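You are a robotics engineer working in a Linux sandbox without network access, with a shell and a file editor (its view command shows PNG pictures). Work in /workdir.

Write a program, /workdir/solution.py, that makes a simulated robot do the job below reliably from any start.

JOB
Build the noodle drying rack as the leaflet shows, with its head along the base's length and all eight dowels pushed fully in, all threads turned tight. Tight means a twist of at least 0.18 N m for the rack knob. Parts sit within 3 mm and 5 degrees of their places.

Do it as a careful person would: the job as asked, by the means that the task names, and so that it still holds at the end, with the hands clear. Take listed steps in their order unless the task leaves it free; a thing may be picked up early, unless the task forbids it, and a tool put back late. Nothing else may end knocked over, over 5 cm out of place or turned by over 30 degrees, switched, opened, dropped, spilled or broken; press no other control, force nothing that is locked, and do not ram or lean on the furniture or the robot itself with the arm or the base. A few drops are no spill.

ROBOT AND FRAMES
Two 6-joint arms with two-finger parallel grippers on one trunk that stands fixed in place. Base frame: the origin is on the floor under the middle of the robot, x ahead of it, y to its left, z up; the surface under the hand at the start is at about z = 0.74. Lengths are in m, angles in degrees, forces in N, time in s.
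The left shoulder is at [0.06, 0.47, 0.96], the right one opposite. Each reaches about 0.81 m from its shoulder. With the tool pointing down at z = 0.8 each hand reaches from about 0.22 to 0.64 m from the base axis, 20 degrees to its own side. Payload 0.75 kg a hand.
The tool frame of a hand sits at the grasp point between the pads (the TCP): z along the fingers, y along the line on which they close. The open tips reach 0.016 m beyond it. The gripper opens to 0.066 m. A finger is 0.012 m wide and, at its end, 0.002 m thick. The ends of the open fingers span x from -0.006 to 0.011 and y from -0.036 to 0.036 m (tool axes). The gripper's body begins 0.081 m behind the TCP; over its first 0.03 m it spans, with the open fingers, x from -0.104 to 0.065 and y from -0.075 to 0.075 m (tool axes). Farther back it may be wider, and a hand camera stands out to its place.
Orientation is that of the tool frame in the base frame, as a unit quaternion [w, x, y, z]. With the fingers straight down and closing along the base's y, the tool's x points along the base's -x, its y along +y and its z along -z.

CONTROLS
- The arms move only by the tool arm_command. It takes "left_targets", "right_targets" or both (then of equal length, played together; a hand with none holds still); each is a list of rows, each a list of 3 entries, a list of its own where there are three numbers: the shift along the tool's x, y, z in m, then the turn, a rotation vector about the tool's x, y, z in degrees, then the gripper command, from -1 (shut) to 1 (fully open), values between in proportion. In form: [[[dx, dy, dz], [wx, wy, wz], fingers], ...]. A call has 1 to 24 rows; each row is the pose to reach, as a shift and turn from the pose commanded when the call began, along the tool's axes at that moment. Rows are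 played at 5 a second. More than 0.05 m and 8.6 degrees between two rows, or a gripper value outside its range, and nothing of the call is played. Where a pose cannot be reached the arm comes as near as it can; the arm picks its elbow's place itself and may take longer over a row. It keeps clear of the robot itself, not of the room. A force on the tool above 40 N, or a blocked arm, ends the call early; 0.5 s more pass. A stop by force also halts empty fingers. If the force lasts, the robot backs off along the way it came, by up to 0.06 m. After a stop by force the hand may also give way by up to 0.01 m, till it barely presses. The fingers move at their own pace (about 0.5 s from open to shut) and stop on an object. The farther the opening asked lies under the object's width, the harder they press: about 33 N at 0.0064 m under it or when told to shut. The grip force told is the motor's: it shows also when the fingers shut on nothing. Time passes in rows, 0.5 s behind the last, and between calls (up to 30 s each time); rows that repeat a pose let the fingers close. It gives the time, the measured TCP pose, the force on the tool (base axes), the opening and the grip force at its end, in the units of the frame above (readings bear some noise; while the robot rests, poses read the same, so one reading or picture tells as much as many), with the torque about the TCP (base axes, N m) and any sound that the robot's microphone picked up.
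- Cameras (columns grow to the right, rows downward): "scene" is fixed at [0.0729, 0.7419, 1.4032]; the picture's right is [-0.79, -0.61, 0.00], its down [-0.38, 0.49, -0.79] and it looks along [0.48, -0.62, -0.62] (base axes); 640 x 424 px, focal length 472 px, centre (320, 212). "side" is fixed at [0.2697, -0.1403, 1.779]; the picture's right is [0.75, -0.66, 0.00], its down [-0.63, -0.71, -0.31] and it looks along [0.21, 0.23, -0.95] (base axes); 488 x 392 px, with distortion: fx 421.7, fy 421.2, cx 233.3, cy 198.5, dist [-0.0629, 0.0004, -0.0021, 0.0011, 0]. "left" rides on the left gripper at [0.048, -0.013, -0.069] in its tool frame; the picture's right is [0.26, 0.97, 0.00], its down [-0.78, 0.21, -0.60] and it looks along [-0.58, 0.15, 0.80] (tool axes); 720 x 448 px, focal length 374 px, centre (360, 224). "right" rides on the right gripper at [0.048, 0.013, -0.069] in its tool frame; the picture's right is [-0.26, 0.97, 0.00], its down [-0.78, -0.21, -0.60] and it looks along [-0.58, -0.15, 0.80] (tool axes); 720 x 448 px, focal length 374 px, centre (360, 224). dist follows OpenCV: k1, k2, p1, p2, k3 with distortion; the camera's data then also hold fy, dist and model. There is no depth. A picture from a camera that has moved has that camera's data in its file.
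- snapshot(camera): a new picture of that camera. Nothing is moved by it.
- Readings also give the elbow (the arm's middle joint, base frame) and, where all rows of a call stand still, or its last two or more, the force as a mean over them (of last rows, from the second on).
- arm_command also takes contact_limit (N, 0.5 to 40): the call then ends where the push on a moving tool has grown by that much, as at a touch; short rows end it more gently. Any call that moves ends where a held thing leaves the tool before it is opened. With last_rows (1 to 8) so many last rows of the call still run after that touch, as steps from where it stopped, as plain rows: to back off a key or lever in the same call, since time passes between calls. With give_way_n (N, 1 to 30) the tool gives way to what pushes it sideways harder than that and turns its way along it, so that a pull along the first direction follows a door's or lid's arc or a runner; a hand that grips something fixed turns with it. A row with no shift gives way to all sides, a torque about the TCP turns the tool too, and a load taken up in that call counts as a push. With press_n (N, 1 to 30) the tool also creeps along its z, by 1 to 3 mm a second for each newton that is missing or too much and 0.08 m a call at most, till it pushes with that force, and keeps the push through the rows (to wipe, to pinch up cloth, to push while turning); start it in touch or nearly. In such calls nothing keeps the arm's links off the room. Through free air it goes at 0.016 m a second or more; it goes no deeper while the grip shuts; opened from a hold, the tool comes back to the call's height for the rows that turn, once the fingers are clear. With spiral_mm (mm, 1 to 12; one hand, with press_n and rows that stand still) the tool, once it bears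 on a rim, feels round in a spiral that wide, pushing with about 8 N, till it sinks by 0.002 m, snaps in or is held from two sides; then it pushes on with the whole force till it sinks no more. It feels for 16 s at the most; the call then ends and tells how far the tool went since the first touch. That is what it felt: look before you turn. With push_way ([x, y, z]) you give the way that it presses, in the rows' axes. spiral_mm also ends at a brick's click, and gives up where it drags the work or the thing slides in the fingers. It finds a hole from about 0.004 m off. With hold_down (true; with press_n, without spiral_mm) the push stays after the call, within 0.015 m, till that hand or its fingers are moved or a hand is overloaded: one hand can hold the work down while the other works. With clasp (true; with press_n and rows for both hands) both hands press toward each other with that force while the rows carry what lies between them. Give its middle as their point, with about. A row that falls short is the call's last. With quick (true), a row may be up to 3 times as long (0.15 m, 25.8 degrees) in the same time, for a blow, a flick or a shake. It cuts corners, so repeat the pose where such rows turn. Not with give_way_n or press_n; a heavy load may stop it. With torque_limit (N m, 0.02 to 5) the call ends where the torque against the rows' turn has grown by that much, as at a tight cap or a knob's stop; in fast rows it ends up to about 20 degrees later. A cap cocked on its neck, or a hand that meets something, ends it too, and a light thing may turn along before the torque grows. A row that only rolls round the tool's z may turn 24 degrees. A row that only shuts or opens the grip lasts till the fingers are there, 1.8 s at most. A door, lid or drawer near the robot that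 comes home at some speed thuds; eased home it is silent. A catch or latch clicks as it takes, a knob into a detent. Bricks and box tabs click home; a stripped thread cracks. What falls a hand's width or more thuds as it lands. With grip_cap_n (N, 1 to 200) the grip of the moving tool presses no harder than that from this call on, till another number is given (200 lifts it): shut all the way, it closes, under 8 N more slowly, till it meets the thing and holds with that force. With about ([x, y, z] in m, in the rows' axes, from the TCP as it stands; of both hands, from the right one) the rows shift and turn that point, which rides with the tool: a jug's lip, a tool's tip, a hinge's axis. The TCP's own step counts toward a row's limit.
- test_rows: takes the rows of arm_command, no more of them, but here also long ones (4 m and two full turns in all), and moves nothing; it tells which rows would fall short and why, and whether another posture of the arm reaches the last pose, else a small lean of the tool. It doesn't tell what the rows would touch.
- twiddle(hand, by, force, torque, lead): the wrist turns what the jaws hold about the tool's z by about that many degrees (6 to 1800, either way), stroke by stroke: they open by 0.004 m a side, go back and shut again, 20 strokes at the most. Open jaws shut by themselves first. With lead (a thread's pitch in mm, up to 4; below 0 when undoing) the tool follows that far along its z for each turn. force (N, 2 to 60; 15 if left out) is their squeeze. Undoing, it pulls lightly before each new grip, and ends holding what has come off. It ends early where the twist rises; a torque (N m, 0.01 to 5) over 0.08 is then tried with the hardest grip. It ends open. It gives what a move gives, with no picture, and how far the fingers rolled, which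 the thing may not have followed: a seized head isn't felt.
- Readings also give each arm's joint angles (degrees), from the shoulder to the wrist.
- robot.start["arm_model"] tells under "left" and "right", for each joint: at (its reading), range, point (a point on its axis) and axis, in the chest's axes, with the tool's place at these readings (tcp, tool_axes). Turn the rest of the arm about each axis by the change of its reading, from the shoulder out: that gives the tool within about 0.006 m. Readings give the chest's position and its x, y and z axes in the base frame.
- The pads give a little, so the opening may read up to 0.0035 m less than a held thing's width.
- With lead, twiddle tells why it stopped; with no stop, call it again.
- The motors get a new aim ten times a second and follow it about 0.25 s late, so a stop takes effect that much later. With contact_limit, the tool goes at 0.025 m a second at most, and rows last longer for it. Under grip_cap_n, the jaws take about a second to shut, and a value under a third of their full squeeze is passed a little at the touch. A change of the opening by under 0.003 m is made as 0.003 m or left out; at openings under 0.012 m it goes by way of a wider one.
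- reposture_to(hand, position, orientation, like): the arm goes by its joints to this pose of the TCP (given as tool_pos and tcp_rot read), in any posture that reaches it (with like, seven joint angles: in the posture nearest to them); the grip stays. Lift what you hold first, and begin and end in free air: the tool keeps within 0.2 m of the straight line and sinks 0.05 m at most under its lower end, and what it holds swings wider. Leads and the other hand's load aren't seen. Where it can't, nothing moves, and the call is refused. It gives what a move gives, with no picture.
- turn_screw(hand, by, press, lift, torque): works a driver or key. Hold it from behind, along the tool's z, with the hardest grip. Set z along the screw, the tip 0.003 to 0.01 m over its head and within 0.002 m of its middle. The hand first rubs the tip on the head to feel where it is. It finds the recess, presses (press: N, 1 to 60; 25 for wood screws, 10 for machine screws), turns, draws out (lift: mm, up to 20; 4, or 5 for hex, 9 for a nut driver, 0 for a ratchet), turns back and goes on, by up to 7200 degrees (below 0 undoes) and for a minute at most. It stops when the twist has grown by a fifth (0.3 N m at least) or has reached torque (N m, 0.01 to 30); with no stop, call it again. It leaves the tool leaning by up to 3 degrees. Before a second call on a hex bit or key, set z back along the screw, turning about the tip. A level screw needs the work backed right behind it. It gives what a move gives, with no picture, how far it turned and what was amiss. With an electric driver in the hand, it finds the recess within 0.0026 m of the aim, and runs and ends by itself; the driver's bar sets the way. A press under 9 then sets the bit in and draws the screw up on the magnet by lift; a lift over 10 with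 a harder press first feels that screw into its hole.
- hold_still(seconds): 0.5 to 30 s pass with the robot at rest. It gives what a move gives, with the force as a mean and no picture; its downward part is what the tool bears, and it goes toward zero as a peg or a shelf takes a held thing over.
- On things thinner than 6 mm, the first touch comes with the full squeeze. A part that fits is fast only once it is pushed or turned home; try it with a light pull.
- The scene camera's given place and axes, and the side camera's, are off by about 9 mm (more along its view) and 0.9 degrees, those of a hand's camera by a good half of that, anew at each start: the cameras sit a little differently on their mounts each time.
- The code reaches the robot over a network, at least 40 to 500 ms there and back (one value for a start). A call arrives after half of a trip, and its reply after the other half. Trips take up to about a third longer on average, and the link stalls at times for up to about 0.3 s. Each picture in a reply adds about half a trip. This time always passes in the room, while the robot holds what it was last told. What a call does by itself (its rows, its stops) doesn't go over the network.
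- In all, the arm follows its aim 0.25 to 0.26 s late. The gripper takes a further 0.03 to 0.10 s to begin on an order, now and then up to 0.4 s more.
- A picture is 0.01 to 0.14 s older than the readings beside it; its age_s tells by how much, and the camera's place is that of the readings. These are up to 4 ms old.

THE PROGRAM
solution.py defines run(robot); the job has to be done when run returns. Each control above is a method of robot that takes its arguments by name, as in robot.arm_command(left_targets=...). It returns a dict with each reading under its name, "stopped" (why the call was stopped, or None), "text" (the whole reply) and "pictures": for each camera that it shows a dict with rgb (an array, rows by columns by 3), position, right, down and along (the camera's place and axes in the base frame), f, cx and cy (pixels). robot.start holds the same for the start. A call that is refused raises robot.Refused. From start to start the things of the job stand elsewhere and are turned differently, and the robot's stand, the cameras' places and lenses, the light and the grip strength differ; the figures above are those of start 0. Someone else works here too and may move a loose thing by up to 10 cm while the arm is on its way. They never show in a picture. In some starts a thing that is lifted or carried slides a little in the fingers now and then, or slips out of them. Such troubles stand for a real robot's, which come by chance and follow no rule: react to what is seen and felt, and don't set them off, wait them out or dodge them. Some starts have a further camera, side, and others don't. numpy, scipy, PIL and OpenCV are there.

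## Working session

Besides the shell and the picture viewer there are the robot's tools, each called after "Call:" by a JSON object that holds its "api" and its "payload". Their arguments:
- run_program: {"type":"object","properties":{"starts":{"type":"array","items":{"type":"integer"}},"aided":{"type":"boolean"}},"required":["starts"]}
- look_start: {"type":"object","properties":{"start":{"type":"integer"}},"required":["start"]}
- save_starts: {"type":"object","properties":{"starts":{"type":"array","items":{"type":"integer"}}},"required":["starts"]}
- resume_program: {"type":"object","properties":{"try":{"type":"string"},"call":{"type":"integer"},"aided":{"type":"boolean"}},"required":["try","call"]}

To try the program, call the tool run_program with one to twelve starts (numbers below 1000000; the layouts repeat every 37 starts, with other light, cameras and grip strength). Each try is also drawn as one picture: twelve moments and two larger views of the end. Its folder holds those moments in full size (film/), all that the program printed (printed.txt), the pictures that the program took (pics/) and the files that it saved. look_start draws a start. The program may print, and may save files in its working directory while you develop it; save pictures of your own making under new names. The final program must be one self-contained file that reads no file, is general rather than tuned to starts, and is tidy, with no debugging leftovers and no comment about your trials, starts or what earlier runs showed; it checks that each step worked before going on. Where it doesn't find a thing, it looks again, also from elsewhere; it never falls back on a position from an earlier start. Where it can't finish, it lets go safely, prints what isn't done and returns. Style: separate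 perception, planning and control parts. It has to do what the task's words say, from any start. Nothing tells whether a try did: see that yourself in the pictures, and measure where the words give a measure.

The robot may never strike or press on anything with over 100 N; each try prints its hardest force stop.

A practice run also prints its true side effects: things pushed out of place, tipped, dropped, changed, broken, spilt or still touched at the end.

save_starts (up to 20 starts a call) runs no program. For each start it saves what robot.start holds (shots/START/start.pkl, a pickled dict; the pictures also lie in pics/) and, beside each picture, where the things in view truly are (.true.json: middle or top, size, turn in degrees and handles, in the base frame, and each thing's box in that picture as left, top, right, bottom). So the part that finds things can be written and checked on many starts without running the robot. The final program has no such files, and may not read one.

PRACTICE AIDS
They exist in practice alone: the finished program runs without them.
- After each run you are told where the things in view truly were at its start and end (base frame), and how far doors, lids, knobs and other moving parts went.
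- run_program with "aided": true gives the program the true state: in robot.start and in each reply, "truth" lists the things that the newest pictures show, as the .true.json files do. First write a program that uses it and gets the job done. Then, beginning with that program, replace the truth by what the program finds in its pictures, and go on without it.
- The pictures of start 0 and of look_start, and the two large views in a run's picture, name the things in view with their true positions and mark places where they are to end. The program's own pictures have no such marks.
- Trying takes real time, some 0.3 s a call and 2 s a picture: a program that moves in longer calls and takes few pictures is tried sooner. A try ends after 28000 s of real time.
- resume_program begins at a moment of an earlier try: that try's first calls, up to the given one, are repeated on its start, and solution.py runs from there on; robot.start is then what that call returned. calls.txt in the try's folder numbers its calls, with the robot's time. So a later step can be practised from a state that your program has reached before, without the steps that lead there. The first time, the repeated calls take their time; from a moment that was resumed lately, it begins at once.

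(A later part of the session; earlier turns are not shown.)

```bash
cd /workdir/dev; cat src/a_geometry.py src/b_models.py
```

```text
"""Builds the noodle drying rack: post into base, head onto post, knob, eight dowels.

Lengths are in metres and angles in degrees; a pose is a 4 x 4 matrix in the robot's base frame.
The parts of the program: geometry, models, perception, planning, control and the job itself.
"""
from collections import namedtuple
from contextlib import contextmanager, suppress
from copy import copy
from itertools import product

import cv2
import numpy as np
from scipy.optimize import least_squares, linear_sum_assignment
from scipy.sparse.csgraph import dijkstra
from scipy.spatial import ConvexHull
from scipy.spatial.transform import Rotation

# ================================================================================ geometry

EX, EY, EZ = np.eye(3)
TABLE_Z = 0.74


class Trouble(Exception):
    """A step did not work out."""


class NoPlan(Trouble):
    """The arms cannot do what is asked with the things as they lie."""


def norm(v):
    return np.linalg.norm(v, axis=-1)


def unit(v):
    v = np.asarray(v, float)
    return v / np.maximum(norm(v), 1e-12)[..., None]


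def dot(a, b):
    return (a * b).sum(-1)


def wrap(angle, period=360.0):
    return (angle + period / 2) % period - period / 2


def grid(*axes):
    """All combinations of the values, one flat array for each axis."""
    return [a.ravel() for a in np.meshgrid(*axes, indexing='ij')]


def rot(vector):
    return Rotation.from_rotvec(np.array(vector, float), degrees=True).as_matrix()


def rotvec(matrix):
    return Rotation.from_matrix(np.array(matrix)).as_rotvec(degrees=True)


def spin(axis, degrees):
    """Rotation matrices about a coordinate axis (0, 1 or 2)."""
    c, s = np.cos(np.radians(degrees)), np.sin(np.radians(degrees))
    i, j = (axis + 1) % 3, (axis + 2) % 3
    R = np.zeros(np.shape(c) + (3, 3))
    R[..., axis, axis] = 1
    R[..., i, i], R[..., i, j], R[..., j, i], R[..., j, j] = c, -s, s, c
    return R


def pose(R=np.eye(3), p=(0, 0, 0)):
    R, p = np.asarray(R, float), np.asarray(p, float)
    T = np.zeros(np.broadcast_shapes(R.shape[:-2], p.shape[:-1]) + (4, 4))
    T[..., :3, :3], T[..., :3, 3], T[..., 3, 3] = R, p, 1
    return T


inv = np.linalg.inv


def apply(T, points):
    points = np.asarray(points, float)
    if points.ndim == 1:
        return T[..., :3, :3] @ points + T[..., :3, 3]
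    return points @ np.swapaxes(T[..., :3, :3], -1, -2) + T[..., None, :3, 3]


def shifted(T, by):
    return pose(T[..., :3, :3], T[..., :3, 3] + by)


def backed(tool, by):
    """A tool pose drawn back along the fingers."""
    return shifted(tool, -by * tool[..., :3, 2])


def nudged(T, x):
    """T shifted by x[:3] and turned about its own origin by x[3:], in its parent's axes."""
    return pose(rot(x[..., 3:]) @ T[..., :3, :3], T[..., :3, 3] + x[..., :3])


def difference(T, T0):
    """The x for which nudged(T0, x) is T."""
    turn = rotvec(T[..., :3, :3] @ np.swapaxes(T0[..., :3, :3], -1, -2))
    return np.concatenate([T[..., :3, 3] - T0[..., :3, 3], turn], -1)


def turns(axis, degrees):
    return pose(spin(axis, np.array(degrees, float)))


def nearest_turn(T, alike, reference):
    """Of the poses that look the same as T, the one that is turned most nearly like the reference."""
    return (T @ alike)[norm(difference(T @ alike, reference)[:, 3:]).argmin()]


def straightened(T):
    """T turned so that the axis that is nearest to upright stands upright."""
    up = T[:3, np.abs(T[2, :3]).argmax()]
    return nudged(T, np.r_[0, 0, 0, np.degrees(np.cross(up * np.sign(up[2]), EZ))])


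def level(x, y, z, yaw):
    return pose(spin(2, yaw), np.stack(np.broadcast_arrays(x, y, z), -1))


def bearing(v):
    return np.degrees(np.arctan2(v[..., 1], v[..., 0]))


def yaw_of(T):
    return bearing(T[..., :3, 0])


def levelled(T, height):
    return level(*T[:2, 3], TABLE_Z + height, yaw_of(T))


def angle_between(a, b):
    return np.degrees(np.arccos(np.clip(dot(unit(a), unit(b)), -1, 1)))


def hand_axes(heading, tilt, lean=0.0):
    """Tool axes with the camera facing `heading`, the fingers raised by `tilt` from straight
    down toward that heading, and the whole leant about the level line of the heading."""
    return spin(2, heading) @ spin(0, lean) @ spin(1, -np.asarray(tilt)) @ np.diag([-1.0, 1.0, -1.0])


# ================================================================================ models

PINE, WALNUT, RED, DARK, OTHER = range(5)
CORNER, TUBE, MOUTH = range(3)
SIGNS = np.array(list(product((-1, 1), repeat=3)))


def ring(axis, count):
    """Unit vectors around a coordinate axis."""
    return spin(np.abs(axis).argmax(), np.arange(count) * 360 / count) @ np.roll(np.abs(axis), 1)


class Shape:
    """A rigid thing: convex solids, and sample points on the edges that a camera can find.
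    An edge sample holds its place, its direction, the normals of its two faces, the radius of
    its rounding, its kind and its material."""

    def __init__(self, name, spacing=0.004, tolerance=0.0005):
        self.name, self.spacing, self.tolerance = name, spacing, tolerance
        self.solids, self.boxes, self.edges = [], [], np.zeros((0, 15))

    def solid(self, corners, material):
        corners = np.asarray(corners, float)
        self.solids.append((np.unique(ConvexHull(corners).equations.round(7), axis=0), material))
        self.boxes.append((corners.min(0), corners.max(0)))
        return self

    @property
    def material(self):
        return self.solids[0][1]

    def add_edges(self, points, *fields):
        fields = [np.broadcast_to(field, points.shape) for field in fields]
        self.edges = np.vstack([self.edges, np.hstack([points] + fields)])

    def line(self, a, b, *fields):
        count = max(3, int(norm(b - a) / self.spacing))
        self.add_edges(a + np.outer((np.arange(count) + 0.5) / count, b - a), unit(b - a), *fields)

    def box(self, centre, size, material, rounding=0.0, hidden=()):
        """`hidden` lists the faces whose edges are left out."""
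        centre, half = np.array(centre, float), np.array(size) / 2
        for k, a, b in product(range(3), (-1, 1), (-1, 1)):
            along, n1, n2 = np.roll(np.eye(3), -k, 0) * [[1], [a], [b]]
            if all(max(n1 @ face, n2 @ face) < 0.5 for face in hidden):
                middle, reach = centre + (n1 + n2) * (half - rounding), along * (half - 0.0015)
                self.line(middle - reach, middle + reach, n1, n2, (rounding, CORNER, material))
        return self.solid(centre + SIGNS * half, material)

    def rod(self, centre, axis, length, radius, material, chamfer=0.0):
        """A round bar whose ends may be chamfered."""
        ends, N = np.array([-axis, axis]), ring(axis, int(18 + 1200 * radius))
        shoulders, faces = centre + ends * (length / 2 - chamfer), centre + ends * length / 2
        if material != OTHER:
            self.line(*shoulders, axis, axis, (radius, TUBE, material))
            for out, shoulder, face in zip(ends, shoulders, faces):
                slope = unit(N + out) if chamfer else out
                self.add_edges(shoulder + N * radius, np.cross(axis, N), N, slope, (0, CORNER, material))
                if chamfer:
                    self.add_edges(face + N * (radius - chamfer), np.cross(axis, N), slope, out, (0, CORNER, material))
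        N = ring(axis, 12)
        return self.solid(np.vstack([*(shoulders[:, None] + radius * N), *(faces[:, None] + (radius - chamfer) * N)]),
                          material)

    def tenon(self, root, end, side, material, chamfer=0.002):
        """A square peg along x with a chamfered end."""
        out, kind, corners = np.sign(end - root) * EX, (0, CORNER, material), []
        root, shoulder, end = root * EX, end * EX - chamfer * out, end * EX
        for n in ring(EX, 4):
            t, slope = np.cross(EX, n), unit(n + out)
            corners += [root + (n + t) * side / 2, shoulder + (n + t) * side / 2, end + (n + t) * (side / 2 - chamfer)]
            self.line(*corners[-3:-1], n, t, kind)
            self.line(corners[-2], corners[-2] - t * side, n, slope, kind)
            self.line(corners[-1], corners[-1] - t * (side - 2 * chamfer), slope, out, kind)
        return self.solid(corners, material)

    def bore(self, centre, axis, radius, material):
        N = ring(axis, 28)
        self.add_edges(centre + N * radius, np.cross(axis, N), axis, -N, (0, MOUTH, material))
        return self

    def mortise(self, centre, axis, side, material):
        for n in ring(axis, 4):
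            middle, reach = centre + n * side / 2, np.cross(axis, n) * (side / 2 - 0.001)
            self.line(middle - reach, middle + reach, axis, -n, (0, MOUTH, material))
        return self

    def cast(self, origin, rays):
        """How far each ray runs till it meets the shape, and the material that it meets."""
        nearest, met = np.full(len(rays), np.inf), np.full(len(rays), -1)
        for planes, material in self.solids:
            slope = rays @ planes[:, :3].T
            t = -(planes[:, :3] @ origin + planes[:, 3]) / np.where(slope == 0, 1e-12, slope)
            enter, leave = np.where(slope < 0, t, -np.inf).max(1), np.where(slope < 0, np.inf, t).min(1)
            hit = (0 < enter) & (enter < np.minimum(leave, nearest))
            nearest[hit], met[hit] = enter[hit], material
        return nearest, met

    def corners(self):
        return np.vstack([np.where(SIGNS > 0, high, low) for low, high in self.boxes])

    def balls(self):
        """Small spheres (x, y, z, radius) that fill the shape."""
        out = []
        for low, high in self.boxes:
            radius = (high - low).min() / 2
            axes = [np.linspace(a + radius, b - radius, int(np.ceil((b - a - 2 * radius) / 0.02 - 0.01)) + 1)
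                    for a, b in zip(low, high)]
            out.append(np.column_stack(grid(*axes, [radius * 1.15])))
        return np.vstack(out)


# Each part has its origin in its middle and its length along x; as it lies on the table, z is up.
HOLES_ALONG_HEAD = (-0.088, -0.036, 0.036, 0.088)
HEAD_HALF_WIDTH, HOLE_DEPTH = 0.026, 0.0228
DOWEL_HALF, DOWEL_RADIUS = 0.08, 0.006
DOWELS_ON_REST = pose(p=[(0, y, 0.013) for y in (-0.057, -0.019, 0.019, 0.057)])

BASE = Shape('base').box((0, 0, 0.0016), (0.2, 0.16, 0.0308), PINE).mortise(0.017 * EZ, EZ, 0.0228, PINE)
POST = Shape('post', 0.003).box((-0.008, 0, 0), (0.166, 0.03, 0.03), PINE, 0.002)
POST.tenon(-0.091, -0.117, 0.022, PINE).tenon(0.075, 0.104, 0.018, PINE)
POST.rod((0.11, 0, 0), EX, 0.014, 0.0025, OTHER)
HEAD = Shape('head').box((0, 0, 0), (0.212, 0.052, 0.03), WALNUT)
for face in (-1, 1):
    HEAD.mortise(face * 0.015 * EZ, face * EZ, 0.0184, WALNUT)
    for along in HOLES_ALONG_HEAD:
        HEAD.bore(along * EX + face * HEAD_HALF_WIDTH * EY, face * EY, 0.0061, WALNUT)
KNOB = Shape('knob', 0.002, 0.0013).rod((0, 0, 0.003), EZ, 0.02, 0.0175, RED, 0.0012)
KNOB.rod((0, 0, -0.0115), EZ, 0.003, 0.016, RED)
DOWEL = Shape('dowel').rod((0, 0, 0), EX, 2 * DOWEL_HALF, DOWEL_RADIUS, PINE, 0.0018)
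REST = Shape('dowel rest').box((0, 0, -0.008), (0.12, 0.152, 0.006), WALNUT)
for face in (-1, 1):
    REST.box((face * 0.054, 0, 0.0035), (0.012, 0.152, 0.017), WALNUT, hidden=[-EZ])
LEAFLET = Shape('leaflet')
for height in np.arange(0, 0.265, 0.038):
    LEAFLET.solid(np.array([(0.5 * height, -0.21, height), (0.2, 0.21, height + 0.038)])[
        (SIGNS > 0) * 1, range(3)], OTHER)

MIDDLE_HEIGHT = {BASE: 0.017, POST: 0.015, HEAD: 0.015, KNOB: 0.013, DOWEL: 0.006, REST: 0.011, LEAFLET: 0.0}
POST_ON_BASE = pose(spin(1, -90), (0, 0, 0.108))
HEAD_ON_POST = pose(spin(1, 90), (0.09, 0, 0))
KNOB_ON_HEAD = pose(p=(0, 0, 0.033))
THREAD_TRAVEL, TIGHT_TWIST = 0.005, 0.18
QUARTER_ROLLS, HALF_TURNS = turns(0, (0, 90, 180, 270)), turns(2, (0, 180))
ALL_TURNS, SMALL_ROLLS = turns(2, np.arange(0, 360, 20)), turns(0, (0, -9, 9, -18, 18, -27, 27))

FULL_GAP, PAD_MIDDLE = 0.066, 0.003
CAMERA_MOUNT = {'left': pose(rot([-31.161, -23.981, 72.430]), [0.0479, -0.0127, -0.0693]),
                'right': pose(rot([-25.673, -33.408, 100.795]), [0.0479, 0.0127, -0.0693])}


def finger_corners(gap, back):
    """The corners of both fingers' sections, so far back from the tips."""
    xs = (0.0088 + 0.204 * back, -0.001 - 0.363 * back)
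    ys = (gap / 2 + 0.085 * back, gap / 2 + 0.002 + 0.428 * back)
    return np.array([[(x, side * y, 0.016 - back) for x in xs for y in ys] for side in (-1, 1)])


def hand_shape(gap):
    """What a hand hides from a camera."""
    hand = Shape('hand').solid((-0.02, 0, -0.14) + SIGNS * (0.085, 0.075, 0.055), DARK)
    for corners in np.hstack([finger_corners(gap, 0), finger_corners(gap, 0.097)]):
        hand.solid(corners, DARK)
    return hand


def hand_balls(gap, side):
    """Spheres (x, y, z, radius) that cover a hand."""
    balls = [(0, 0, z, 0.04) for z in (-0.19, -0.16, -0.125)]
    balls += [(0, y, -0.102, 0.025) for y in (-0.058, -0.028, 0.028, 0.058)]
    balls += [(-0.045, 0, -0.115, 0.028), (-0.082, 0, -0.105, 0.03),
              (0.053, CAMERA_MOUNT[side][1, 3], -0.079, 0.025)]
    for back in (0.001, 0.009, 0.019, 0.031, 0.045, 0.062, 0.08):
        for corners in finger_corners(gap, back)[:, :3]:
            inward = unit(corners.mean(0) - corners)
            radius = 0.001 + 0.09 * back
            balls += [(*centre, radius) for centre in corners + inward * radius]
    return np.array(balls)


class Grip:
    """How a part may be gripped: its width between the pads, the opening for the approach and the
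    turns that leave it the same. Each hold is given by the place along the part, the hand's
    heading and tilt, how far the tips reach past the part's axis, and a cost."""

    def __init__(self, width, opening, alike, holds):
        along, heading, tilt, past, self.costs = np.transpose(holds)
        R = hand_axes(heading, tilt)
        pads = (PAD_MIDDLE, 0, 0.016) - np.outer(past, EZ)
        self.holds = pose(R, np.outer(along, EX) - (R @ pads[..., None])[..., 0])
        self.width, self.opening, self.alike = width, opening, alike


def both_ways(rolls):
    return (HALF_TURNS[:, None] @ rolls).reshape(-1, 4, 4)


GRIPS = {
    POST: Grip(0.03, 0.046, QUARTER_ROLLS, [
        (along, heading, tilt, 0.0105, 5 * along + heading / 180 + abs(tilt) / 75)
        for along, heading, tilt in product((0.005, 0.03), (0, 180), (0, -15, 15))]),
    HEAD: Grip(0.052, FULL_GAP, HALF_TURNS, [
        (0, 0, tilt, 0.01, (tilt - 15) ** 2 / 1500) for tilt in (-15, 0, 10, 20, 28)]),
    KNOB: Grip(0.035, 0.052, ALL_TURNS, [(0, 0, tilt, 0.007, tilt ** 2 / 3000) for tilt in (0, 15, 30, 38)]),
    DOWEL: Grip(0.012, 0.028, both_ways(SMALL_ROLLS), [
        (0.008, 0, 35, 0.0105, 0), (0.008, 0, 27, 0.0105, 0.5), (0.008, 0, 25, 0.0025, 1.5)])}
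ROUGH_HOLDS = {POST: product((-0.07, -0.035, 0.005, 0.06), (0, 180), (0, 25, 45), [0.008]),
               HEAD: product((-0.088, -0.065, -0.04, 0.04), [0], (0, 25, 45, 55), [0.004]),
               KNOB: product([0], [0], (45, 55), [0.007]),
               DOWEL: product((-0.072, -0.04, 0.008), [0], (0, 25, 45, 55), [0.0035])}
ROUGH_GRIPS = {shape: Grip(grip.width, grip.opening, grip.alike, [(*hold, 0) for hold in ROUGH_HOLDS[shape]])
               for shape, grip in GRIPS.items()}
ROUGH_GRIPS[DOWEL].opening, ROUGH_GRIPS[DOWEL].alike = 0.02, both_ways(turns(0, (0, -20, 20, -40, 40)))
POST_AS_HANDLE = Grip(0.03, 0.056, QUARTER_ROLLS, [(-0.045, 0, -26, 0.0105, 0), (-0.03, 0, -18, 0.0105, 2)])


class Thing:
    """A shape at a pose; while an arm holds it, it rides with that arm's tool."""

    def __init__(self, shape, T):
        self.shape, self.name = shape, shape.name
        self.holder, self.local = None, T

    @property
    def T(self):
        return self.local if self.holder is None else self.holder.tool() @ self.local

    @T.setter
    def T(self, T):
        self.local = T if self.holder is None else inv(self.holder.tool()) @ T

    def hand_over(self, holder):
        T = self.T
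        self.holder = holder
        self.T = T


class Seat:
    """Where a part belongs on its parent. In the parent's frame: the part's pose, and the way it
    goes in. `depth` is how far it goes in; `alike` are the turns that fit just as well;
    `sides` are the arms that may fit it."""

    def __init__(self, name, shape, parent, local, way, depth, alike, stand_off, sides=('left', 'right')):
        self.name, self.shape, self.parent, self.local, self.local_way = name, shape, parent, local, way
        self.depth, self.alike, self.hover, self.sides = depth, alike, depth + stand_off, sides
        self.part, self.misses = None, 0

    @property
    def way(self):
        return self.parent.T[:3, :3] @ self.local_way

    def place(self, short=0.0):
        """The part's pose when it is so far short of home."""
        return self.parent.T @ shifted(self.local, -short * self.local_way)

    def aim(self, short):
        """The same, set a little aside after each miss, and each time in another direction."""
        aside = rot(137.5 * self.misses * self.local_way) @ np.roll(self.local_way, 1)
        return shifted(self.place(short), self.parent.T[:3, :3] @ aside * 0.0013 * (self.misses > 1))

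    def leading_end(self, short=0.0):
        """Where the end of the part that goes in first is then."""
        length = (self.shape.corners() @ self.local[:3, :3].T @ self.local_way).max()
        return self.place(short - length)[:3, 3]

    def offset(self, T):
        """How far a pose is short of home, and how far off the way in."""
        d = self.place()[:3, 3] - T[:3, 3]
        return d @ self.way, norm(d - (d @ self.way) * self.way)


def post_seat(base):
    return Seat('the post into the base', POST, base, POST_ON_BASE, -EZ, 0.026, QUARTER_ROLLS, 0.02)


def head_seat(post):
    return Seat('the head onto the post', HEAD, post, HEAD_ON_POST, -EX, 0.029, HALF_TURNS, 0.03)


def knob_seat(head):
    return Seat('the knob onto the stud', KNOB, head, KNOB_ON_HEAD, -EZ, 0.007, ALL_TURNS, 0.015)


def dowel_seat(head, face, along):
    middle = (along, face * (HEAD_HALF_WIDTH - HOLE_DEPTH + DOWEL_HALF), 0)
    side = 'left' if face > 0 else 'right'
    return Seat(f'dowel {HOLES_ALONG_HEAD.index(along) + 1} into the {side} side', DOWEL, head,
                pose(spin(2, -90 * face), middle), -face * EY, HOLE_DEPTH, SMALL_ROLLS, 0.022, [side])


class World:
    """The arms and the things as last seen. Till all are found, the arms keep out of the space
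    where they may be."""
    COUNTS = {BASE: 1, LEAFLET: 1, REST: 2, HEAD: 1, POST: 1, KNOB: 1, DOWEL: 8}
    LOW_THINGS, LEAFLET_ZONE = ((0.2, -1, 0), (1, 1, 0.8)), ((0.6, -0.4, 0), (1, 0.4, 1.02))

    def __init__(self, arms):
        self.arms, self.things, self.fitted, self.lost = arms, [], [], []
        self.front = None

    def missing(self, shape):
        return self.COUNTS[shape] - sum(thing not in self.lost for thing in self.all(shape))

    def keep_out(self):
        return [self.LOW_THINGS] * any(map(self.missing, self.COUNTS)) + [self.LEAFLET_ZONE] * self.missing(LEAFLET)

    def other(self, arm):
        return self.arms[1 - self.arms.index(arm)]

    def all(self, *shapes):
        return [thing for thing in self.things if thing.shape in shapes]

    def one(self, shape):
        return self.all(shape)[0]

    def loose(self, *shapes):
        return [thing for thing in self.all(*shapes) if thing not in self.fitted]

    def held(self, arm):
        return next((thing for thing in self.things if thing.holder is arm), None)

    def imagined(self, without=(), extra=()):
        world = copy(self)
        world.things = [thing for thing in self.things if thing not in without] + list(extra)
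        world.keep_out = self.keep_out
        return world

    def overhang(self, shape, poses):
        """How far a shape at each pose sticks out over the table's near edge."""
        return -apply(inv(self.front) @ poses, shape.corners())[..., 0].min(-1)

    def scenery(self, without=()):
        return [(thing.shape, thing.T) for thing in self.things if thing not in (*without, *self.lost)]

    def group(self, thing):
        """A thing and what goes with it: the rack's parts go together."""
        return self.fitted if thing in self.fitted else [thing]

    def on_rest(self, rest):
        return [dowel for dowel in self.loose(DOWEL) if norm(dowel.T[:3, 3] - rest.T[:3, 3]) < 0.075]

    def company(self, thing):
        """A thing, and what it forms a whole with: the rack so far, or a rest and its dowels."""
        wholes = [self.fitted] + [[rest, *self.on_rest(rest)] for rest in self.all(REST)]
        return [thing] + [part for whole in wholes if thing in whole for part in whole if part is not thing]

    def move(self, thing, T):
        change = T @ inv(thing.T)
        for part in self.group(thing):
            part.T = change @ part.T

    def lose(self, thing):
        """Notes that a thing is no longer where it was."""
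        self.lost += [thing] if thing.holder else self.company(thing)
        if thing.holder:
            thing.hand_over(None)
            thing.T = levelled(thing.T, MIDDLE_HEIGHT[thing.shape])

    def put_in(self, part, seat):
        """Notes that a part has been left in its seat."""
        part.holder, part.local, seat.part = None, seat.place(), part
        self.lost = [thing for thing in self.lost if thing is not part]
        self.fitted.append(part)

    def take_out(self, seat):
        self.fitted.remove(seat.part)
        seat.part = None

    def place(self, shape, T):
        """Notes that a thing of this shape has been found."""
        lost = [thing for thing in self.all(shape) if thing in self.lost]
        if not lost:
            self.things.append(Thing(shape, T))
            return
        thing = min(lost, key=lambda thing: norm(thing.T[:3, 3] - T[:3, 3]))
        self.move(thing, nearest_turn(T, HALF_TURNS, thing.T) if shape is BASE else T)
        self.lost = [other for other in self.lost if other not in self.group(thing)]
```

```bash
cd /workdir/dev; cat src/f_control.py; cat e3.py; cat b.sh
```

```text
# ================================================================================ control

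class Stopped(Trouble):
    """The robot ended a move early."""


class Link:
    """Passes calls to the robot and keeps its latest readings."""

    def __init__(self, robot):
        self.robot, self.readings = robot, robot.start

    def call(self, name, **arguments):
        try:
            reply = getattr(self.robot, name)(**arguments)
        except self.robot.Refused as refusal:
            raise Trouble(f'the robot refused {name}: {refusal}') from refusal
        if 'left_tool_pos' in reply:
            self.readings = reply
        return reply


class Arm:
    """One arm. Joint angles and poses are the calibrated ones, unless they are called motor
    angles or aims."""
    STIFFNESS = np.array([2.55, 4.0, 5.5, 1.45, 2.7, 0.165])

    def __init__(self, link, side):
        self.link, self.side = link, side
        self.kin = Kinematics(link.robot.start, side)
        self.offsets, self.mount = np.zeros(6), CAMERA_MOUNT[side]
        self.opening, self.aim, self.trim = FULL_GAP, None, np.zeros(6)

    def reading(self, name):
        return self.link.readings[f'{self.side}_{name}']

    def motors(self):
        told = np.array(self.reading('joint angles'))[Kinematics.USED]
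        w, x, y, z = self.reading('tcp_rot')
        fine = self.kin.inverse(pose(Rotation.from_quat([x, y, z, w]).as_matrix(), self.reading('tool_pos')), told)
        return fine if np.abs(fine - told).max() < 1 else told

    def joints(self):
        return self.motors() + self.offsets

    def tool(self):
        return self.kin.forward(self.joints())

    def gap(self):
        return self.reading('finger_gap')

    def hand(self):
        return [(hand_shape(self.gap()), self.tool())]

    def grips(self, width):
        return width - 0.0065 < self.gap() < width + 0.003

    def picture(self):
        return self.link.call('snapshot', camera=self.side)['pictures'][self.side]

    def solve(self, T, near=None):
        q = self.kin.inverse(T, self.joints() if near is None else near)
        if self.kin.room(q - self.offsets) < -2:
            raise NoPlan(f'the {self.side} arm cannot reach a pose that it needs')
        return q

    def aim_for(self, q, way=0, force=np.zeros(3)):
        """The aim that brings the soft joints to q against sag and friction, moving each the
        given way (-1 to 1), with the TCP exerting a force."""
        overhang = self.kin.overhang(q)
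        sag = np.array([0, -0.13 - 1.52 * overhang, -0.34, 0, 0, 0]) + self.trim
        friction = np.array([0.155, 0.48 + 0.76 * overhang, 0.38, 0.18, 0.17, 0.14])
        torques = np.degrees(self.kin.jacobian(q)[:, :3] @ force)
        return q - self.offsets + sag + way * friction + torques / self.STIFFNESS

    def go_by_joints(self, aim):
        T = self.kin.forward(aim)
        x, y, z, w = Rotation.from_matrix(T[:3, :3]).as_quat().tolist()
        self.link.call('reposture_to', hand=self.side, position=T[:3, 3].tolist(), orientation=[w, x, y, z],
                       like=np.insert(aim, 2, 0).tolist())
        self.aim = aim

    def anchor(self):
        """Rows count from the commanded pose, which no reading tells: this sets it."""
        self.go_by_joints(self.aim_for(self.joints()))

    def spaced(self, aims):
        """The aims, with more between them where a row would be too long. A stretched arm goes
        slowly, as its motors would take a quick start for a blow."""
        out, last = [], self.aim
        for aim in aims:
            pace = np.clip((min(last[2], aim[2]) - 15) / 50, 0.4, 1)
            for count in range(1, 200):
                steps = np.linspace(last, aim, count + 1)
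                d = difference(self.kin.forward(steps[1:]), self.kin.forward(steps[:-1]))
                only_roll = np.abs(aim - last)[:5].max() < 1e-6
                step = np.abs(aim - last).max() / count
                if step < 22 if only_roll else max(
                        norm(d[:, :3]).max() / 0.042, norm(d[:, 3:]).max() / 8, step / 12) < pace:
                    break
            out += list(steps[1:])
            last = aim
        return out

    def rows(self, aims):
        steps = inv(self.kin.forward(self.aim)) @ self.kin.forward(aims)
        fingers = float(np.clip(2 * self.opening / FULL_GAP - 1, -1, 1))
        return [[D[:3, 3].tolist(), rotvec(D[:3, :3]).tolist(), fingers] for D in steps]

    def send(self, aims, **options):
        aims = self.spaced(aims)
        for i in range(0, len(aims), 24):
            command({self: aims[i:i + 24]}, **options)

    def follow(self, path, in_touch=False, pause=0, force=np.zeros(3)):
        """Moves through joint angles, then eases the aim so that the joints rest at the last.
        In free air, what the joints fall short trims later aims."""
        before = last = self.joints()
        way, aims = np.zeros(6), []
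        for q in path:
            moved = np.abs(q - last) > 0.03
            way, last = np.where(moved, np.sign(q - last), way), np.where(moved, q, last)
            aims += [self.aim_for(q, way, force)] * (1 + pause)
        self.send(aims + [aims[-1]] * (3 - pause) + [self.aim_for(path[-1], 0.3 * way, force)])
        short = path[-1] - self.joints()
        if not in_touch and np.abs(short).max() < 2.5:
            gain = 0.4 + 0.03 * min(np.abs(path[-1] - before).max(), 10)
            self.trim = np.clip(self.trim + gain * np.clip(short, -0.8, 0.8) * np.abs(way), -1.5, 1.5)

    def travel(self, route):
        """Follows corner postures through free air. Rows can stick where the wrist is nearly
        straight, so such a stretch is made by the joints."""
        done = 0
        for i, steps in enumerate(np.linspace([self.joints(), *route[:-1]], route, 60, axis=1)):
            stretch = steps[np.abs(steps[:, 4]) < 8]
            if len(stretch):
                self.follow([*route[done:i], stretch[0]], pause=2)
                with suppress(Trouble):
                    self.go_by_joints(self.aim_for(stretch[-1]))
                done = i
        self.follow(route[done:], pause=2)

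    def straight(self, T, step=0.02):
        """Joint angles along the straight way to a pose."""
        q, here = self.joints(), self.tool()
        d = difference(T, here)
        count = int(max(norm(d[:3]) / step, norm(d[3:]) / min(6, 300 * step))) + 1
        path = []
        for i in range(count):
            q = self.solve(nudged(here, d * (i + 1) / count), q)
            path.append(q)
        return path

    def glide(self, T, step=0.02, in_touch=False):
        self.follow(self.straight(T, step), in_touch)

    def short_of(self, T):
        return T[:3, 3] - self.tool()[:3, 3]

    def settle(self, T, tolerance=0.0006, step=0.01, loose=np.zeros(3)):
        """Goes to a pose and corrects till it is there; along `loose` it may be further off."""
        for attempt in range(9):
            d = difference(T, self.tool())
            miss = d[:3] - 0.7 * (d[:3] @ loose) * loose
            if max(norm(miss), norm(d[3:]) / 1000) < tolerance * (1 + 0.08 * attempt):
                return
            self.glide(T, step)
        if norm(self.short_of(T)) > 0.003 + tolerance:
            raise Trouble(f'the {self.side} hand does not get to its place')

    def relax(self):
        """Stops pressing on whatever the hand touches."""
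        aim = self.aim_for(self.joints())
        self.send([(self.aim + aim) / 2, aim, aim])

    def set_opening(self, opening):
        self.opening = opening
        self.send([self.aim] * 3)

    def rolled(self):
        """The last joint's angle, counted clockwise as seen along the fingers."""
        return self.kin.sense * self.motors()[5]

    def roll(self, angle, pace=20, **options):
        """Turns the last joint alone to such an angle, by `pace` degrees a row."""
        goal = np.r_[self.aim[:5], self.kin.sense * angle]
        count = int(abs(goal[5] - self.aim[5]) / pace) + 1
        self.send([*np.linspace(self.aim, goal, count + 1)[1:], goal, goal], **options)

    def twist(self):
        """The torque that resists a clockwise roll."""
        return -self.tool()[:3, 2] @ self.reading('ft_torque')


def command(aims, **options):
    """Plays lists of aims, one for each arm given."""
    link = next(iter(aims)).link
    reply = link.call('arm_command', **{f'{arm.side}_targets': arm.rows(aims[arm]) for arm in aims}, **options)
    for arm in aims:
        arm.aim = aims[arm][-1]
    astray = 'out of reach' in reply['text'] or any(np.abs(arm.motors() - arm.aim).max() > 20 for arm in aims)
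    if reply['stopped'] or astray:
        for arm in aims:
            arm.anchor()
        if reply['stopped']:
            raise Stopped(f"a move was stopped: {reply['stopped']}")
        raise Trouble('an arm did not follow its rows')


def drag(arm, tools):
    """Takes something that rubs on the table through tool poses. The hand presses it down a
    little and makes up for the lag as it goes."""
    path, lag = [arm.joints()], np.zeros(6)
    for tool in tools[1:]:
        path.append(arm.solve(tool, path[-1]))
    for stretch in np.array_split(path[1:], len(path) // 5 + 1) + [np.array(path[-1:])]:
        arm.follow(stretch + lag, in_touch=True, pause=1, force=-3 * EZ)
        lag = np.clip(lag + 0.7 * (stretch[-1] - arm.joints()), -2.5, 2.5)


def wiggle(arm, radius):
    """Presses down lightly and circles, so that a part that has caught on a rim slides in."""
    here = arm.tool()
    circles = [nudged(here, np.r_[radius * spin(2, angle)[:, 0], 0, 0, 600 * radius * np.sin(np.radians(angle / 2))])
               for angle in range(0, 721, 60)]
    arm.follow([arm.solve(T) for T in (*circles, here)], in_touch=True, force=-6 * EZ)


def press_between(pusher, backer, way, travel, entry):
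    """One hand pushes along `way` by about `travel`, till it meets a firm stop, while the other
    holds against it. The force rises in small steps, equal on both sides, and each hand is steered
    to stay on its line. Over the `entry` part of the travel the force stays so low that the
    fingers cannot slide. Tells whether it met a stop at all."""
    arms, signs = (pusher, backer), (1, -1)
    starts = [arm.tool() for arm in arms]
    steering, force, balance, closed = np.zeros((2, 6)), 0.0, 0.0, 0.0

    def aims(share):
        goals = [arm.solve(T) for arm, T in zip(arms, (shifted(starts[0], closed * way), starts[1]))]
        ahead = np.clip(20 * (pusher.solve(shifted(pusher.tool(), 0.002 * way)) - pusher.joints()), -1, 1)
        return [arm.aim_for(q, share * ahead * (sign > 0), share * (sign * force - balance) * way) + share * steer
                for arm, q, sign, steer in zip(arms, goals, signs, steering)]

    for _ in range(40):
        shorts = np.array([difference(start, arm.tool()) for arm, start in zip(arms, starts)])
        along = shorts[:, :3] @ way
        gained, closed = along[1] - along[0] - closed, along[1] - along[0]
        most = 9 if closed < entry else 18 if closed < travel - 0.003 else 12
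        if gained < 0.0015 and force >= most or closed > travel + (0.006 if force >= 9 else 0.02):
            break
        if gained < 0.0015:
            force += 3
        balance -= 200 * (along[1] + gained / 2)
        shorts[:, :3] -= np.outer(along, way)
        steering += [0.5 * np.linalg.lstsq(arm.kin.jacobian(arm.joints()).T, short, 1e-6)[0]
                     for arm, short in zip(arms, shorts)]
        steering = np.clip(steering, -1.5, 1.5)
        command({arm: [(arm.aim + aim) / 2, aim, aim] for arm, aim in zip(arms, aims(1))})
    command(dict(zip(arms, zip(*[aims(share) for share in (0.8, 0.6, 0.4, 0.2, 0, 0)]))))
    return force >= 9


def regrip(arm, q, opening, angle):
    """Opens the fingers, rolls the hand to an angle and grips again at the posture q, pressing
    down a little so that a thread takes."""
    def bear_down(force):
        arm.send([np.r_[arm.aim_for(q, 0, -force * EZ)[:5], arm.aim[5]]] * 3)

    bear_down(0)
    arm.set_opening(opening)
    arm.roll(angle)
    arm.trim[:5] += 0.3 * (q - arm.joints())[:5]
    bear_down(0)
    arm.set_opening(0)
    bear_down(5)


def unscrew(arm, q, opening):
    """Turns what lies between the fingers anticlockwise by three strokes."""
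    for _ in range(3):
        regrip(arm, q, opening, 140)
        arm.roll(-150, 10)


def screw_down(arm, q, opening):
    """Turns what lies between the fingers clockwise, stroke by stroke, till it begins to resist."""
    for _ in range(10):
        regrip(arm, q, opening, -150)
        try:
            arm.roll(140, 6.5, torque_limit=0.17)
        except Stopped:
            return
    raise Trouble('the thread does not take')


def screw_tight(arm, q, opening):
    """Turns it on in small steps till the twist is well above what is asked, the wrist's own
    friction taken off. The pads may first slide off the knob's lobes into its hollows."""
    for start in (-12, -27, 3):
        regrip(arm, q, opening, start)
        while arm.rolled() < start + 55 and arm.grips(GRIPS[KNOB].width + 0.002):
            asked = arm.rolled() + 3.5
            arm.roll(asked)
            if arm.twist() > 2 * TIGHT_TWIST or asked - arm.rolled() > 3:
                return arm.roll(arm.rolled())
    raise Trouble('the knob does not get tight')

import os,sys,time,traceback
CFG=eval(open('/workdir/dev/cfg.txt').read())
SH={x.name:x for x in World.COUNTS}; TN={'base':'rack base','post':'rack post','head':'rack head','knob':'rack knob'}
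CALL0=[0]; MEAS=[]
def n(): return CALL0[0]+len(LOG)
def wstate(W):
    pickle.dump(W.front,open('front.pkl','wb'))
    return [(t.name,t.T,t.local,t.holder and t.holder.side,t in W.fitted and 1+W.fitted.index(t),t in W.lost) for t in W.things]
def tr(thing):
    r=LOG[-1][2].get('truth',[]) if LOG else []
    for _,_,r in LOG[::-1][:6]:
        c=[x for x in r.get('truth',[]) if x['name']==TN.get(thing.name,thing.name)]
        if c:
            x=min(c,key=lambda x:norm(np.array(x['centre'])-thing.T[:3,3]))
            if norm(np.array(x['centre'])-thing.T[:3,3])<.025: return np.array(x['centre'])
_view=Camera.view
def view(self):
    v=_view(self); v.n=n(); v.tag=f'{n():04d}_{self.arm.side}'
    pickle.dump((cv2.imencode('.png',np.clip(v.rgb,0,255).astype(np.uint8))[1],v.f,v.centre,v.motors,self.arm.gap(),self.arm.side),open(f'view_{v.n}.pkl','wb')); return v
Camera.view=view
_measure=measure
def measure(world,views,things,hands=()):
    B=_measure(world,views,things,hands)
    pickle.dump((wstate(world),[(v.n,v.T) for v in views],[world.things.index(t) for t in things],[T for _,T in hands],{a.side:(a.offsets,a.mount,a.gap(),a.tool()) for a in world.arms}),open(f'meas_{n()}.pkl','wb'))
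    out=[]
    for t,b in list(zip(things,B))[:2]:
        d=difference(b.T,t.T); out.append(f'{t.name} {b.matched}/{b.shown}x{sum(b.crosswise)}/{len(b.crosswise)} d={(d[:3]*1000).round(1)} {norm(d[3:]):.1f}deg')
    if len(things)==2 and tr(things[0]) is not None and tr(things[1]) is not None: out.append(f'relerr {(1000*(B[1].T[:3,3]-B[0].T[:3,3]-tr(things[1])+tr(things[0]))).round(1)}')
    print(f'   [{n()}] measure',*out); return B
_command=command
def command(aims,**o):
    try: _command(aims,**o)
    except Trouble as e: print(f'   [{n()}] STOP',e); raise
RND=np.random.default_rng(int(time.time()*1000)%100000+os.getpid()); DROP={}; DROPPED=[]
_command2=command
def command(aims,**o):
    arm=next(iter(aims))
    if DROP.get(arm) is not None and arm.opening==0 and arm.gap()<0.014:
        k=DROP[arm]
        if k<len(aims[arm])-3:
            DROP[arm]=None; A=aims[arm][:k+2]; rows=arm.rows(A)
            for r in rows[k:]: r[2]=-0.3
            arm.link.call('arm_command',**{arm.side+'_targets':rows}); arm.aim=A[-1]; arm.send([arm.aim]*3); arm.anchor()
            r=arm.link.call('snapshot',camera='scene')
            print(f'   [{n()}] DROP at',arm.tool()[:3,3],[(x['centre'],x['yaw'],x['tilt']) for x in r.get('truth',[]) if x['name']=='dowel' and x['centre'][2]<.9])
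            raise Stopped('dropped on purpose')
        DROP[arm]=k-max(len(aims[arm])-4,1)
    _command2(aims,**o)
_close=Job.close_on
def close_on(self,g):
    _close(self,g)
    if g.thing.shape is DOWEL and g.thing not in DROPPED and RND.random()<CFG.get('drop',0):
        DROPPED.append(g.thing); DROP[g.arm]=int(RND.integers(3,9) if RND.random()<.6 else RND.integers(9,16))
Job.close_on=close_on
_present=Job.watch
def watch(self,*a,**k):
    DROP.clear(); return _present(self,*a,**k)
Job.watch=watch
def wrapm(cls,name,fmt):
    f=getattr(cls,name)
    def g(*a,**k):
        n0=n(); r=f(*a,**k); print(f'   [{n0}-{n()}] {name}',fmt(r,*a)); return r
    setattr(cls,name,g)
wrapm(Job,'take',lambda r,j,g:f'{g.thing.name} {g.arm.side} cost {g.cost:.1f} gap {g.arm.gap()}')
wrapm(Job,'advance',lambda r,j,p,s,short,*k:f'want {short*1000:.0f} got {np.array(s.offset(p.T))*1000}')
wrapm(Job,'inspect',lambda r,*a:r and np.array(r)*1000)
wrapm(Job,'set_aside',lambda r,j,t,*a:f'{t.name} {t.T[:3,3]}')
wrapm(Job,'slide',lambda r,j,t,g,w:f'{t.name} {g.arm.side} {w[-1,:2,3]} turn {wrap(yaw_of(w[-1]@g.turn@g.hold)-yaw_of(w[0]@g.turn@g.hold)):.0f} want {yaw_of(w[-1]@(inv(POST_ON_BASE) if t.shape is BASE else np.eye(4))):.0f} -> {t.T[:2,3]} {yaw_of(t.T):.0f}')
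wrapm(Job,'present',lambda r,j,p,s,l:np.array(s.offset(p.T))*1000)
wrapm(Job,'check_dowel',lambda r,j,a,s:f'{r} {s.offset(s.part.T)[0]*1000:.1f}')
_fm=find_missing
def find_missing(world,views):
    pickle.dump((wstate(world),[(v.n,v.T) for v in views],[],[],{a.side:(a.offsets,a.mount,a.gap(),a.tool()) for a in world.arms}),open(f'find_{n()}.pkl','wb'))
    lost=list(world.lost); _fm(world,views); print(f'   [{n()}] find_missing: still',{s.name:world.missing(s) for s in world.COUNTS if world.missing(s)},[(t.name[:5],*t.T[:3,3].round(3).tolist(),round(float(yaw_of(t.T)))) for t in lost if t not in world.lost])
_drag=drag
def drag(arm,tools):
    _drag(arm,tools); r=arm.link.call('snapshot',camera='scene'); print('   drag end',arm.short_of(tools[-1])*1000,[(x['name'],x['centre'],x['yaw'],x['tilt']) for x in r.get('truth',[]) if x['name'] in('rack base','rack post')])
_wig=wiggle
def wiggle(arm,r):
    z=arm.tool()[2,3]; _wig(arm,r); print(f'      wiggle {r} sank {1000*(z-arm.tool()[2,3]):.1f}')
_press=press_between
def press_between(a,b,way,*k):
    global command
    seq=[]; worst=np.zeros(3); c=command; T=[a.tool(),b.tool()]; R=np.array([way,np.cross(EZ,way),EZ])
    def cc(aims,**o):
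        c(aims,**o)
        D=[R@difference(x.tool(),t)[:3]*1000 for x,t in zip((a,b),T)]; L=sys._getframe(1).f_locals; seq.append(f"{L['force']:.0f}:{D[0][0]-D[1][0]:.1f}"); worst[:]=np.maximum(worst,[norm(D[0][1:]),norm(D[1][1:]),abs(D[1][0])])
    command=cc
    try: res=_press(a,b,way,*k)
    finally: command=c
    print(f'   [{n()}] press {k[0]*1000:.1f} |',*seq,'| drift',worst.round(1)); return res
_roll=Arm.roll
def roll(self,angle,*k,**o):
    try: _roll(self,angle,*k,**o)
    finally:
        if angle not in(-150,0) and abs(self.rolled()-140)>1: print(f'      roll {angle:.1f} at {self.rolled():.1f} gap {self.gap()} twist {self.twist():.2f}')
Arm.roll=roll
_gbj=Arm.go_by_joints
def gbj(self,aim):
    q0=self.motors(); t=self.link.readings['t']
    try: _gbj(self,aim)
    except Trouble as e: print('   JUMP refused',e); raise
    if np.abs(q0-aim).max()>4: print(f'   [{n()}] jump',q0.round(0),aim.round(0),'off',(self.motors()-aim).round(1),round(self.link.readings['t']-t,1))
Arm.go_by_joints=gbj
_cal=calibrate
def calibrate(arms,S):
    r=_cal(arms,S); print('   calibrate',len(S),np.percentile(r,[50,90,100])); return r
def run(robot):
    first=0
    if CFG.get('resume') and robot.start['t']>0:
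        st0,first,CALL0[0],arms,ws=pickle.load(open(CFG['resume'],'rb')); now=robot.start; robot.start={**now,**st0}
    else: st0={k:robot.start[k] for k in('arm_model','chest position')}
    J=Job(robot); W=J.world; A={a.side:a for a in J.arms}
    if first:
        for a,x in zip(J.arms,arms): a.offsets,a.mount,a.aim,a.trim,a.opening,J.cameras[a].casts,J.overviews[a]=x
        for name,T,local,h,fitted,lost in ws:
            t=Thing(SH[name],local); t.holder=A.get(h); W.things.append(t); W.fitted+=[t]*(fitted>0); t.k=fitted; W.lost+=[t]*lost
        W.fitted.sort(key=lambda t:t.k); d=os.path.dirname(CFG['resume'])
        W.front=pickle.load(open(d+'/front.pkl','rb')) if os.path.exists(d+'/front.pkl') else pickle.load(open('/workdir/dev/fronts.pkl','rb'))[int(d.split('start')[1])]
    if first>7:
        global plan_dowels
        _pd=plan_dowels; h=W.one(HEAD); side='left' if (inv(h.T)@[t for t in W.fitted if t.shape is DOWEL][0].T)[1,3]>0 else 'right'
        plan_dowels=lambda w,seats:(side not in seats[0].sides,None) if len(seats)==8 else _pd(w,seats)
    steps=J.steps; t0=time.time()
    def logged():
        for i,(name,step) in enumerate(steps()):
            if i<first: continue
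            pickle.dump((st0,i,n(),[(a.offsets,a.mount,a.aim,a.trim,a.opening,J.cameras[a].casts,J.overviews[a]) for a in J.arms],wstate(W)),open(f'state_{i}.pkl','wb'))
            if i>CFG.get('last',99): return
            print(f'== {i} {name} call {n()} t={J.arms[0].link.readings["t"]} real {time.time()-t0:.0f}')
            yield name,step
    J.steps=logged
    try: J.run()
    except Exception: print(traceback.format_exc()); say('CRASH')
    pickle.dump((st0,LOG),open('log.pkl','wb'))
    say(f'calls {n()} real {time.time()-t0:.0f}',*[l.strip()[:90]+' |' for l in open('out.txt') if l[0] not in ' ='][-8:])
cd /workdir/dev; cat src/*.py devhead.py $1 > ../solution.py
```

```bash
cd /workdir/dev; cat t29.py t27.py t21.py; grep -n "^==" /workdir/runs/045_start48/out.txt; ls /workdir/runs/045_start48 | head -30
```

```text
from rp import *
for d in sorted(sum((glob.glob(f'/workdir/runs/{int(r):03d}_start*') for r in sys.argv[1:]),[])):
    st0,LOG=pickle.load(open(d+'/log.pkl','rb')); last={}; worst=[]
    for i,(name,a,rep) in enumerate(LOG):
        if name!='snapshot' or 'truth' not in rep: continue
        T=rep['truth']; h=[x for x in T if x['name']=='rack head' and x['centre'][2]>.9]
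        if not h: continue
        R=spin(2,h[0]['yaw'])
        for x in T:
            if x['name']=='dowel' and abs(x['centre'][2]-.953)<.005:
                p=1000*(np.array(x['centre'])-h[0]['centre'])@R
                if abs(p[0])<100: last.setdefault((int(np.sign(p[0])),int(round(p[1]/45))),[]).append(round(abs(p[0]),1))
    print(d[-11:],[(np.round(np.median(v[:2]),1).item(),np.round(np.median(v[-3:]),1).item()) for k,v in last.items()])
from rp import *
r=sys.argv[1]; st0,LOG=pickle.load(open(rundir(r)+'/log.pkl','rb'))
last=None
for i,(name,a,rep) in enumerate(LOG):
    for x in rep.get('truth',[]):
        if x['name']==sys.argv[2] and name=='snapshot':
            k={q:v for q,v in x.items() if q not in('box','name','size')}
            if k!=last: print(i+1,k)
            last=k
from rp import *
r=sys.argv[1]; st0,LOG=pickle.load(open(rundir(r)+'/log.pkl','rb')); side=sys.argv[2]
for i in range(int(sys.argv[3]),int(sys.argv[4])):
    name,a,rep=LOG[i]
    tr=[(x['name'][5:],x['centre'],x['yaw'],x.get('tilt')) for x in rep.get('truth',[]) if x['name'] in sys.argv[5:]]
    print(i+1,name[:5],[k[0]+str(len(v)) for k,v in a.items() if 'targets' in k] or a.get('camera',''),rep.get('t'),rep.get(side+'_tool_pos'),rep.get(side+'_contact_force'),rep.get(side+'_joint angles'),rep.get('stopped') or '',tr if name=='snapshot' else '')
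1:== 0 looking over the table call 0 t=0.0 real 0
6:== 1 finding all parts call 56 t=153.1 real 177
7:== 2 the post into the base call 56 t=153.1 real 177
23:== 3 the base within reach call 95 t=249.3 real 255
43:== 4 the head onto the post call 178 t=471.7 real 430
55:== 5 the knob onto the stud call 205 t=530.6 real 486
67:== 6 the knob tight call 238 t=605.8 real 549
81:== 7 dowel 1 into the left side call 341 t=860.3 real 776
93:== 8 dowel 2 into the left side call 384 t=953.3 real 863
105:== 9 dowel 3 into the left side call 429 t=1048.9 real 943
117:== 10 dowel 4 into the left side call 469 t=1134.1 real 1020
129:== 11 dowel 1 into the right side call 510 t=1226.1 real 1097
148:== 12 dowel 2 into the right side call 578 t=1383.5 real 1236
160:== 13 dowel 3 into the right side call 618 t=1473.8 real 1319
172:== 14 dowel 4 into the right side call 660 t=1565.5 real 1403
197:== 15 the hands clear call 733 t=1736.5 real 1545
calls.txt
film
film.png
find_535.pkl
find_56.pkl
find_680.pkl
front.pkl
log.pkl
meas_100.pkl
meas_102.pkl
meas_105.pkl
meas_115.pkl
meas_117.pkl
meas_121.pkl
meas_132.pkl
meas_154.pkl
meas_158.pkl
meas_178.pkl
meas_181.pkl
meas_183.pkl
meas_186.pkl
meas_194.pkl
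meas_198.pkl
meas_205.pkl
meas_210.pkl
meas_213.pkl
meas_215.pkl
meas_225.pkl
meas_231.pkl
meas_238.pkl
```

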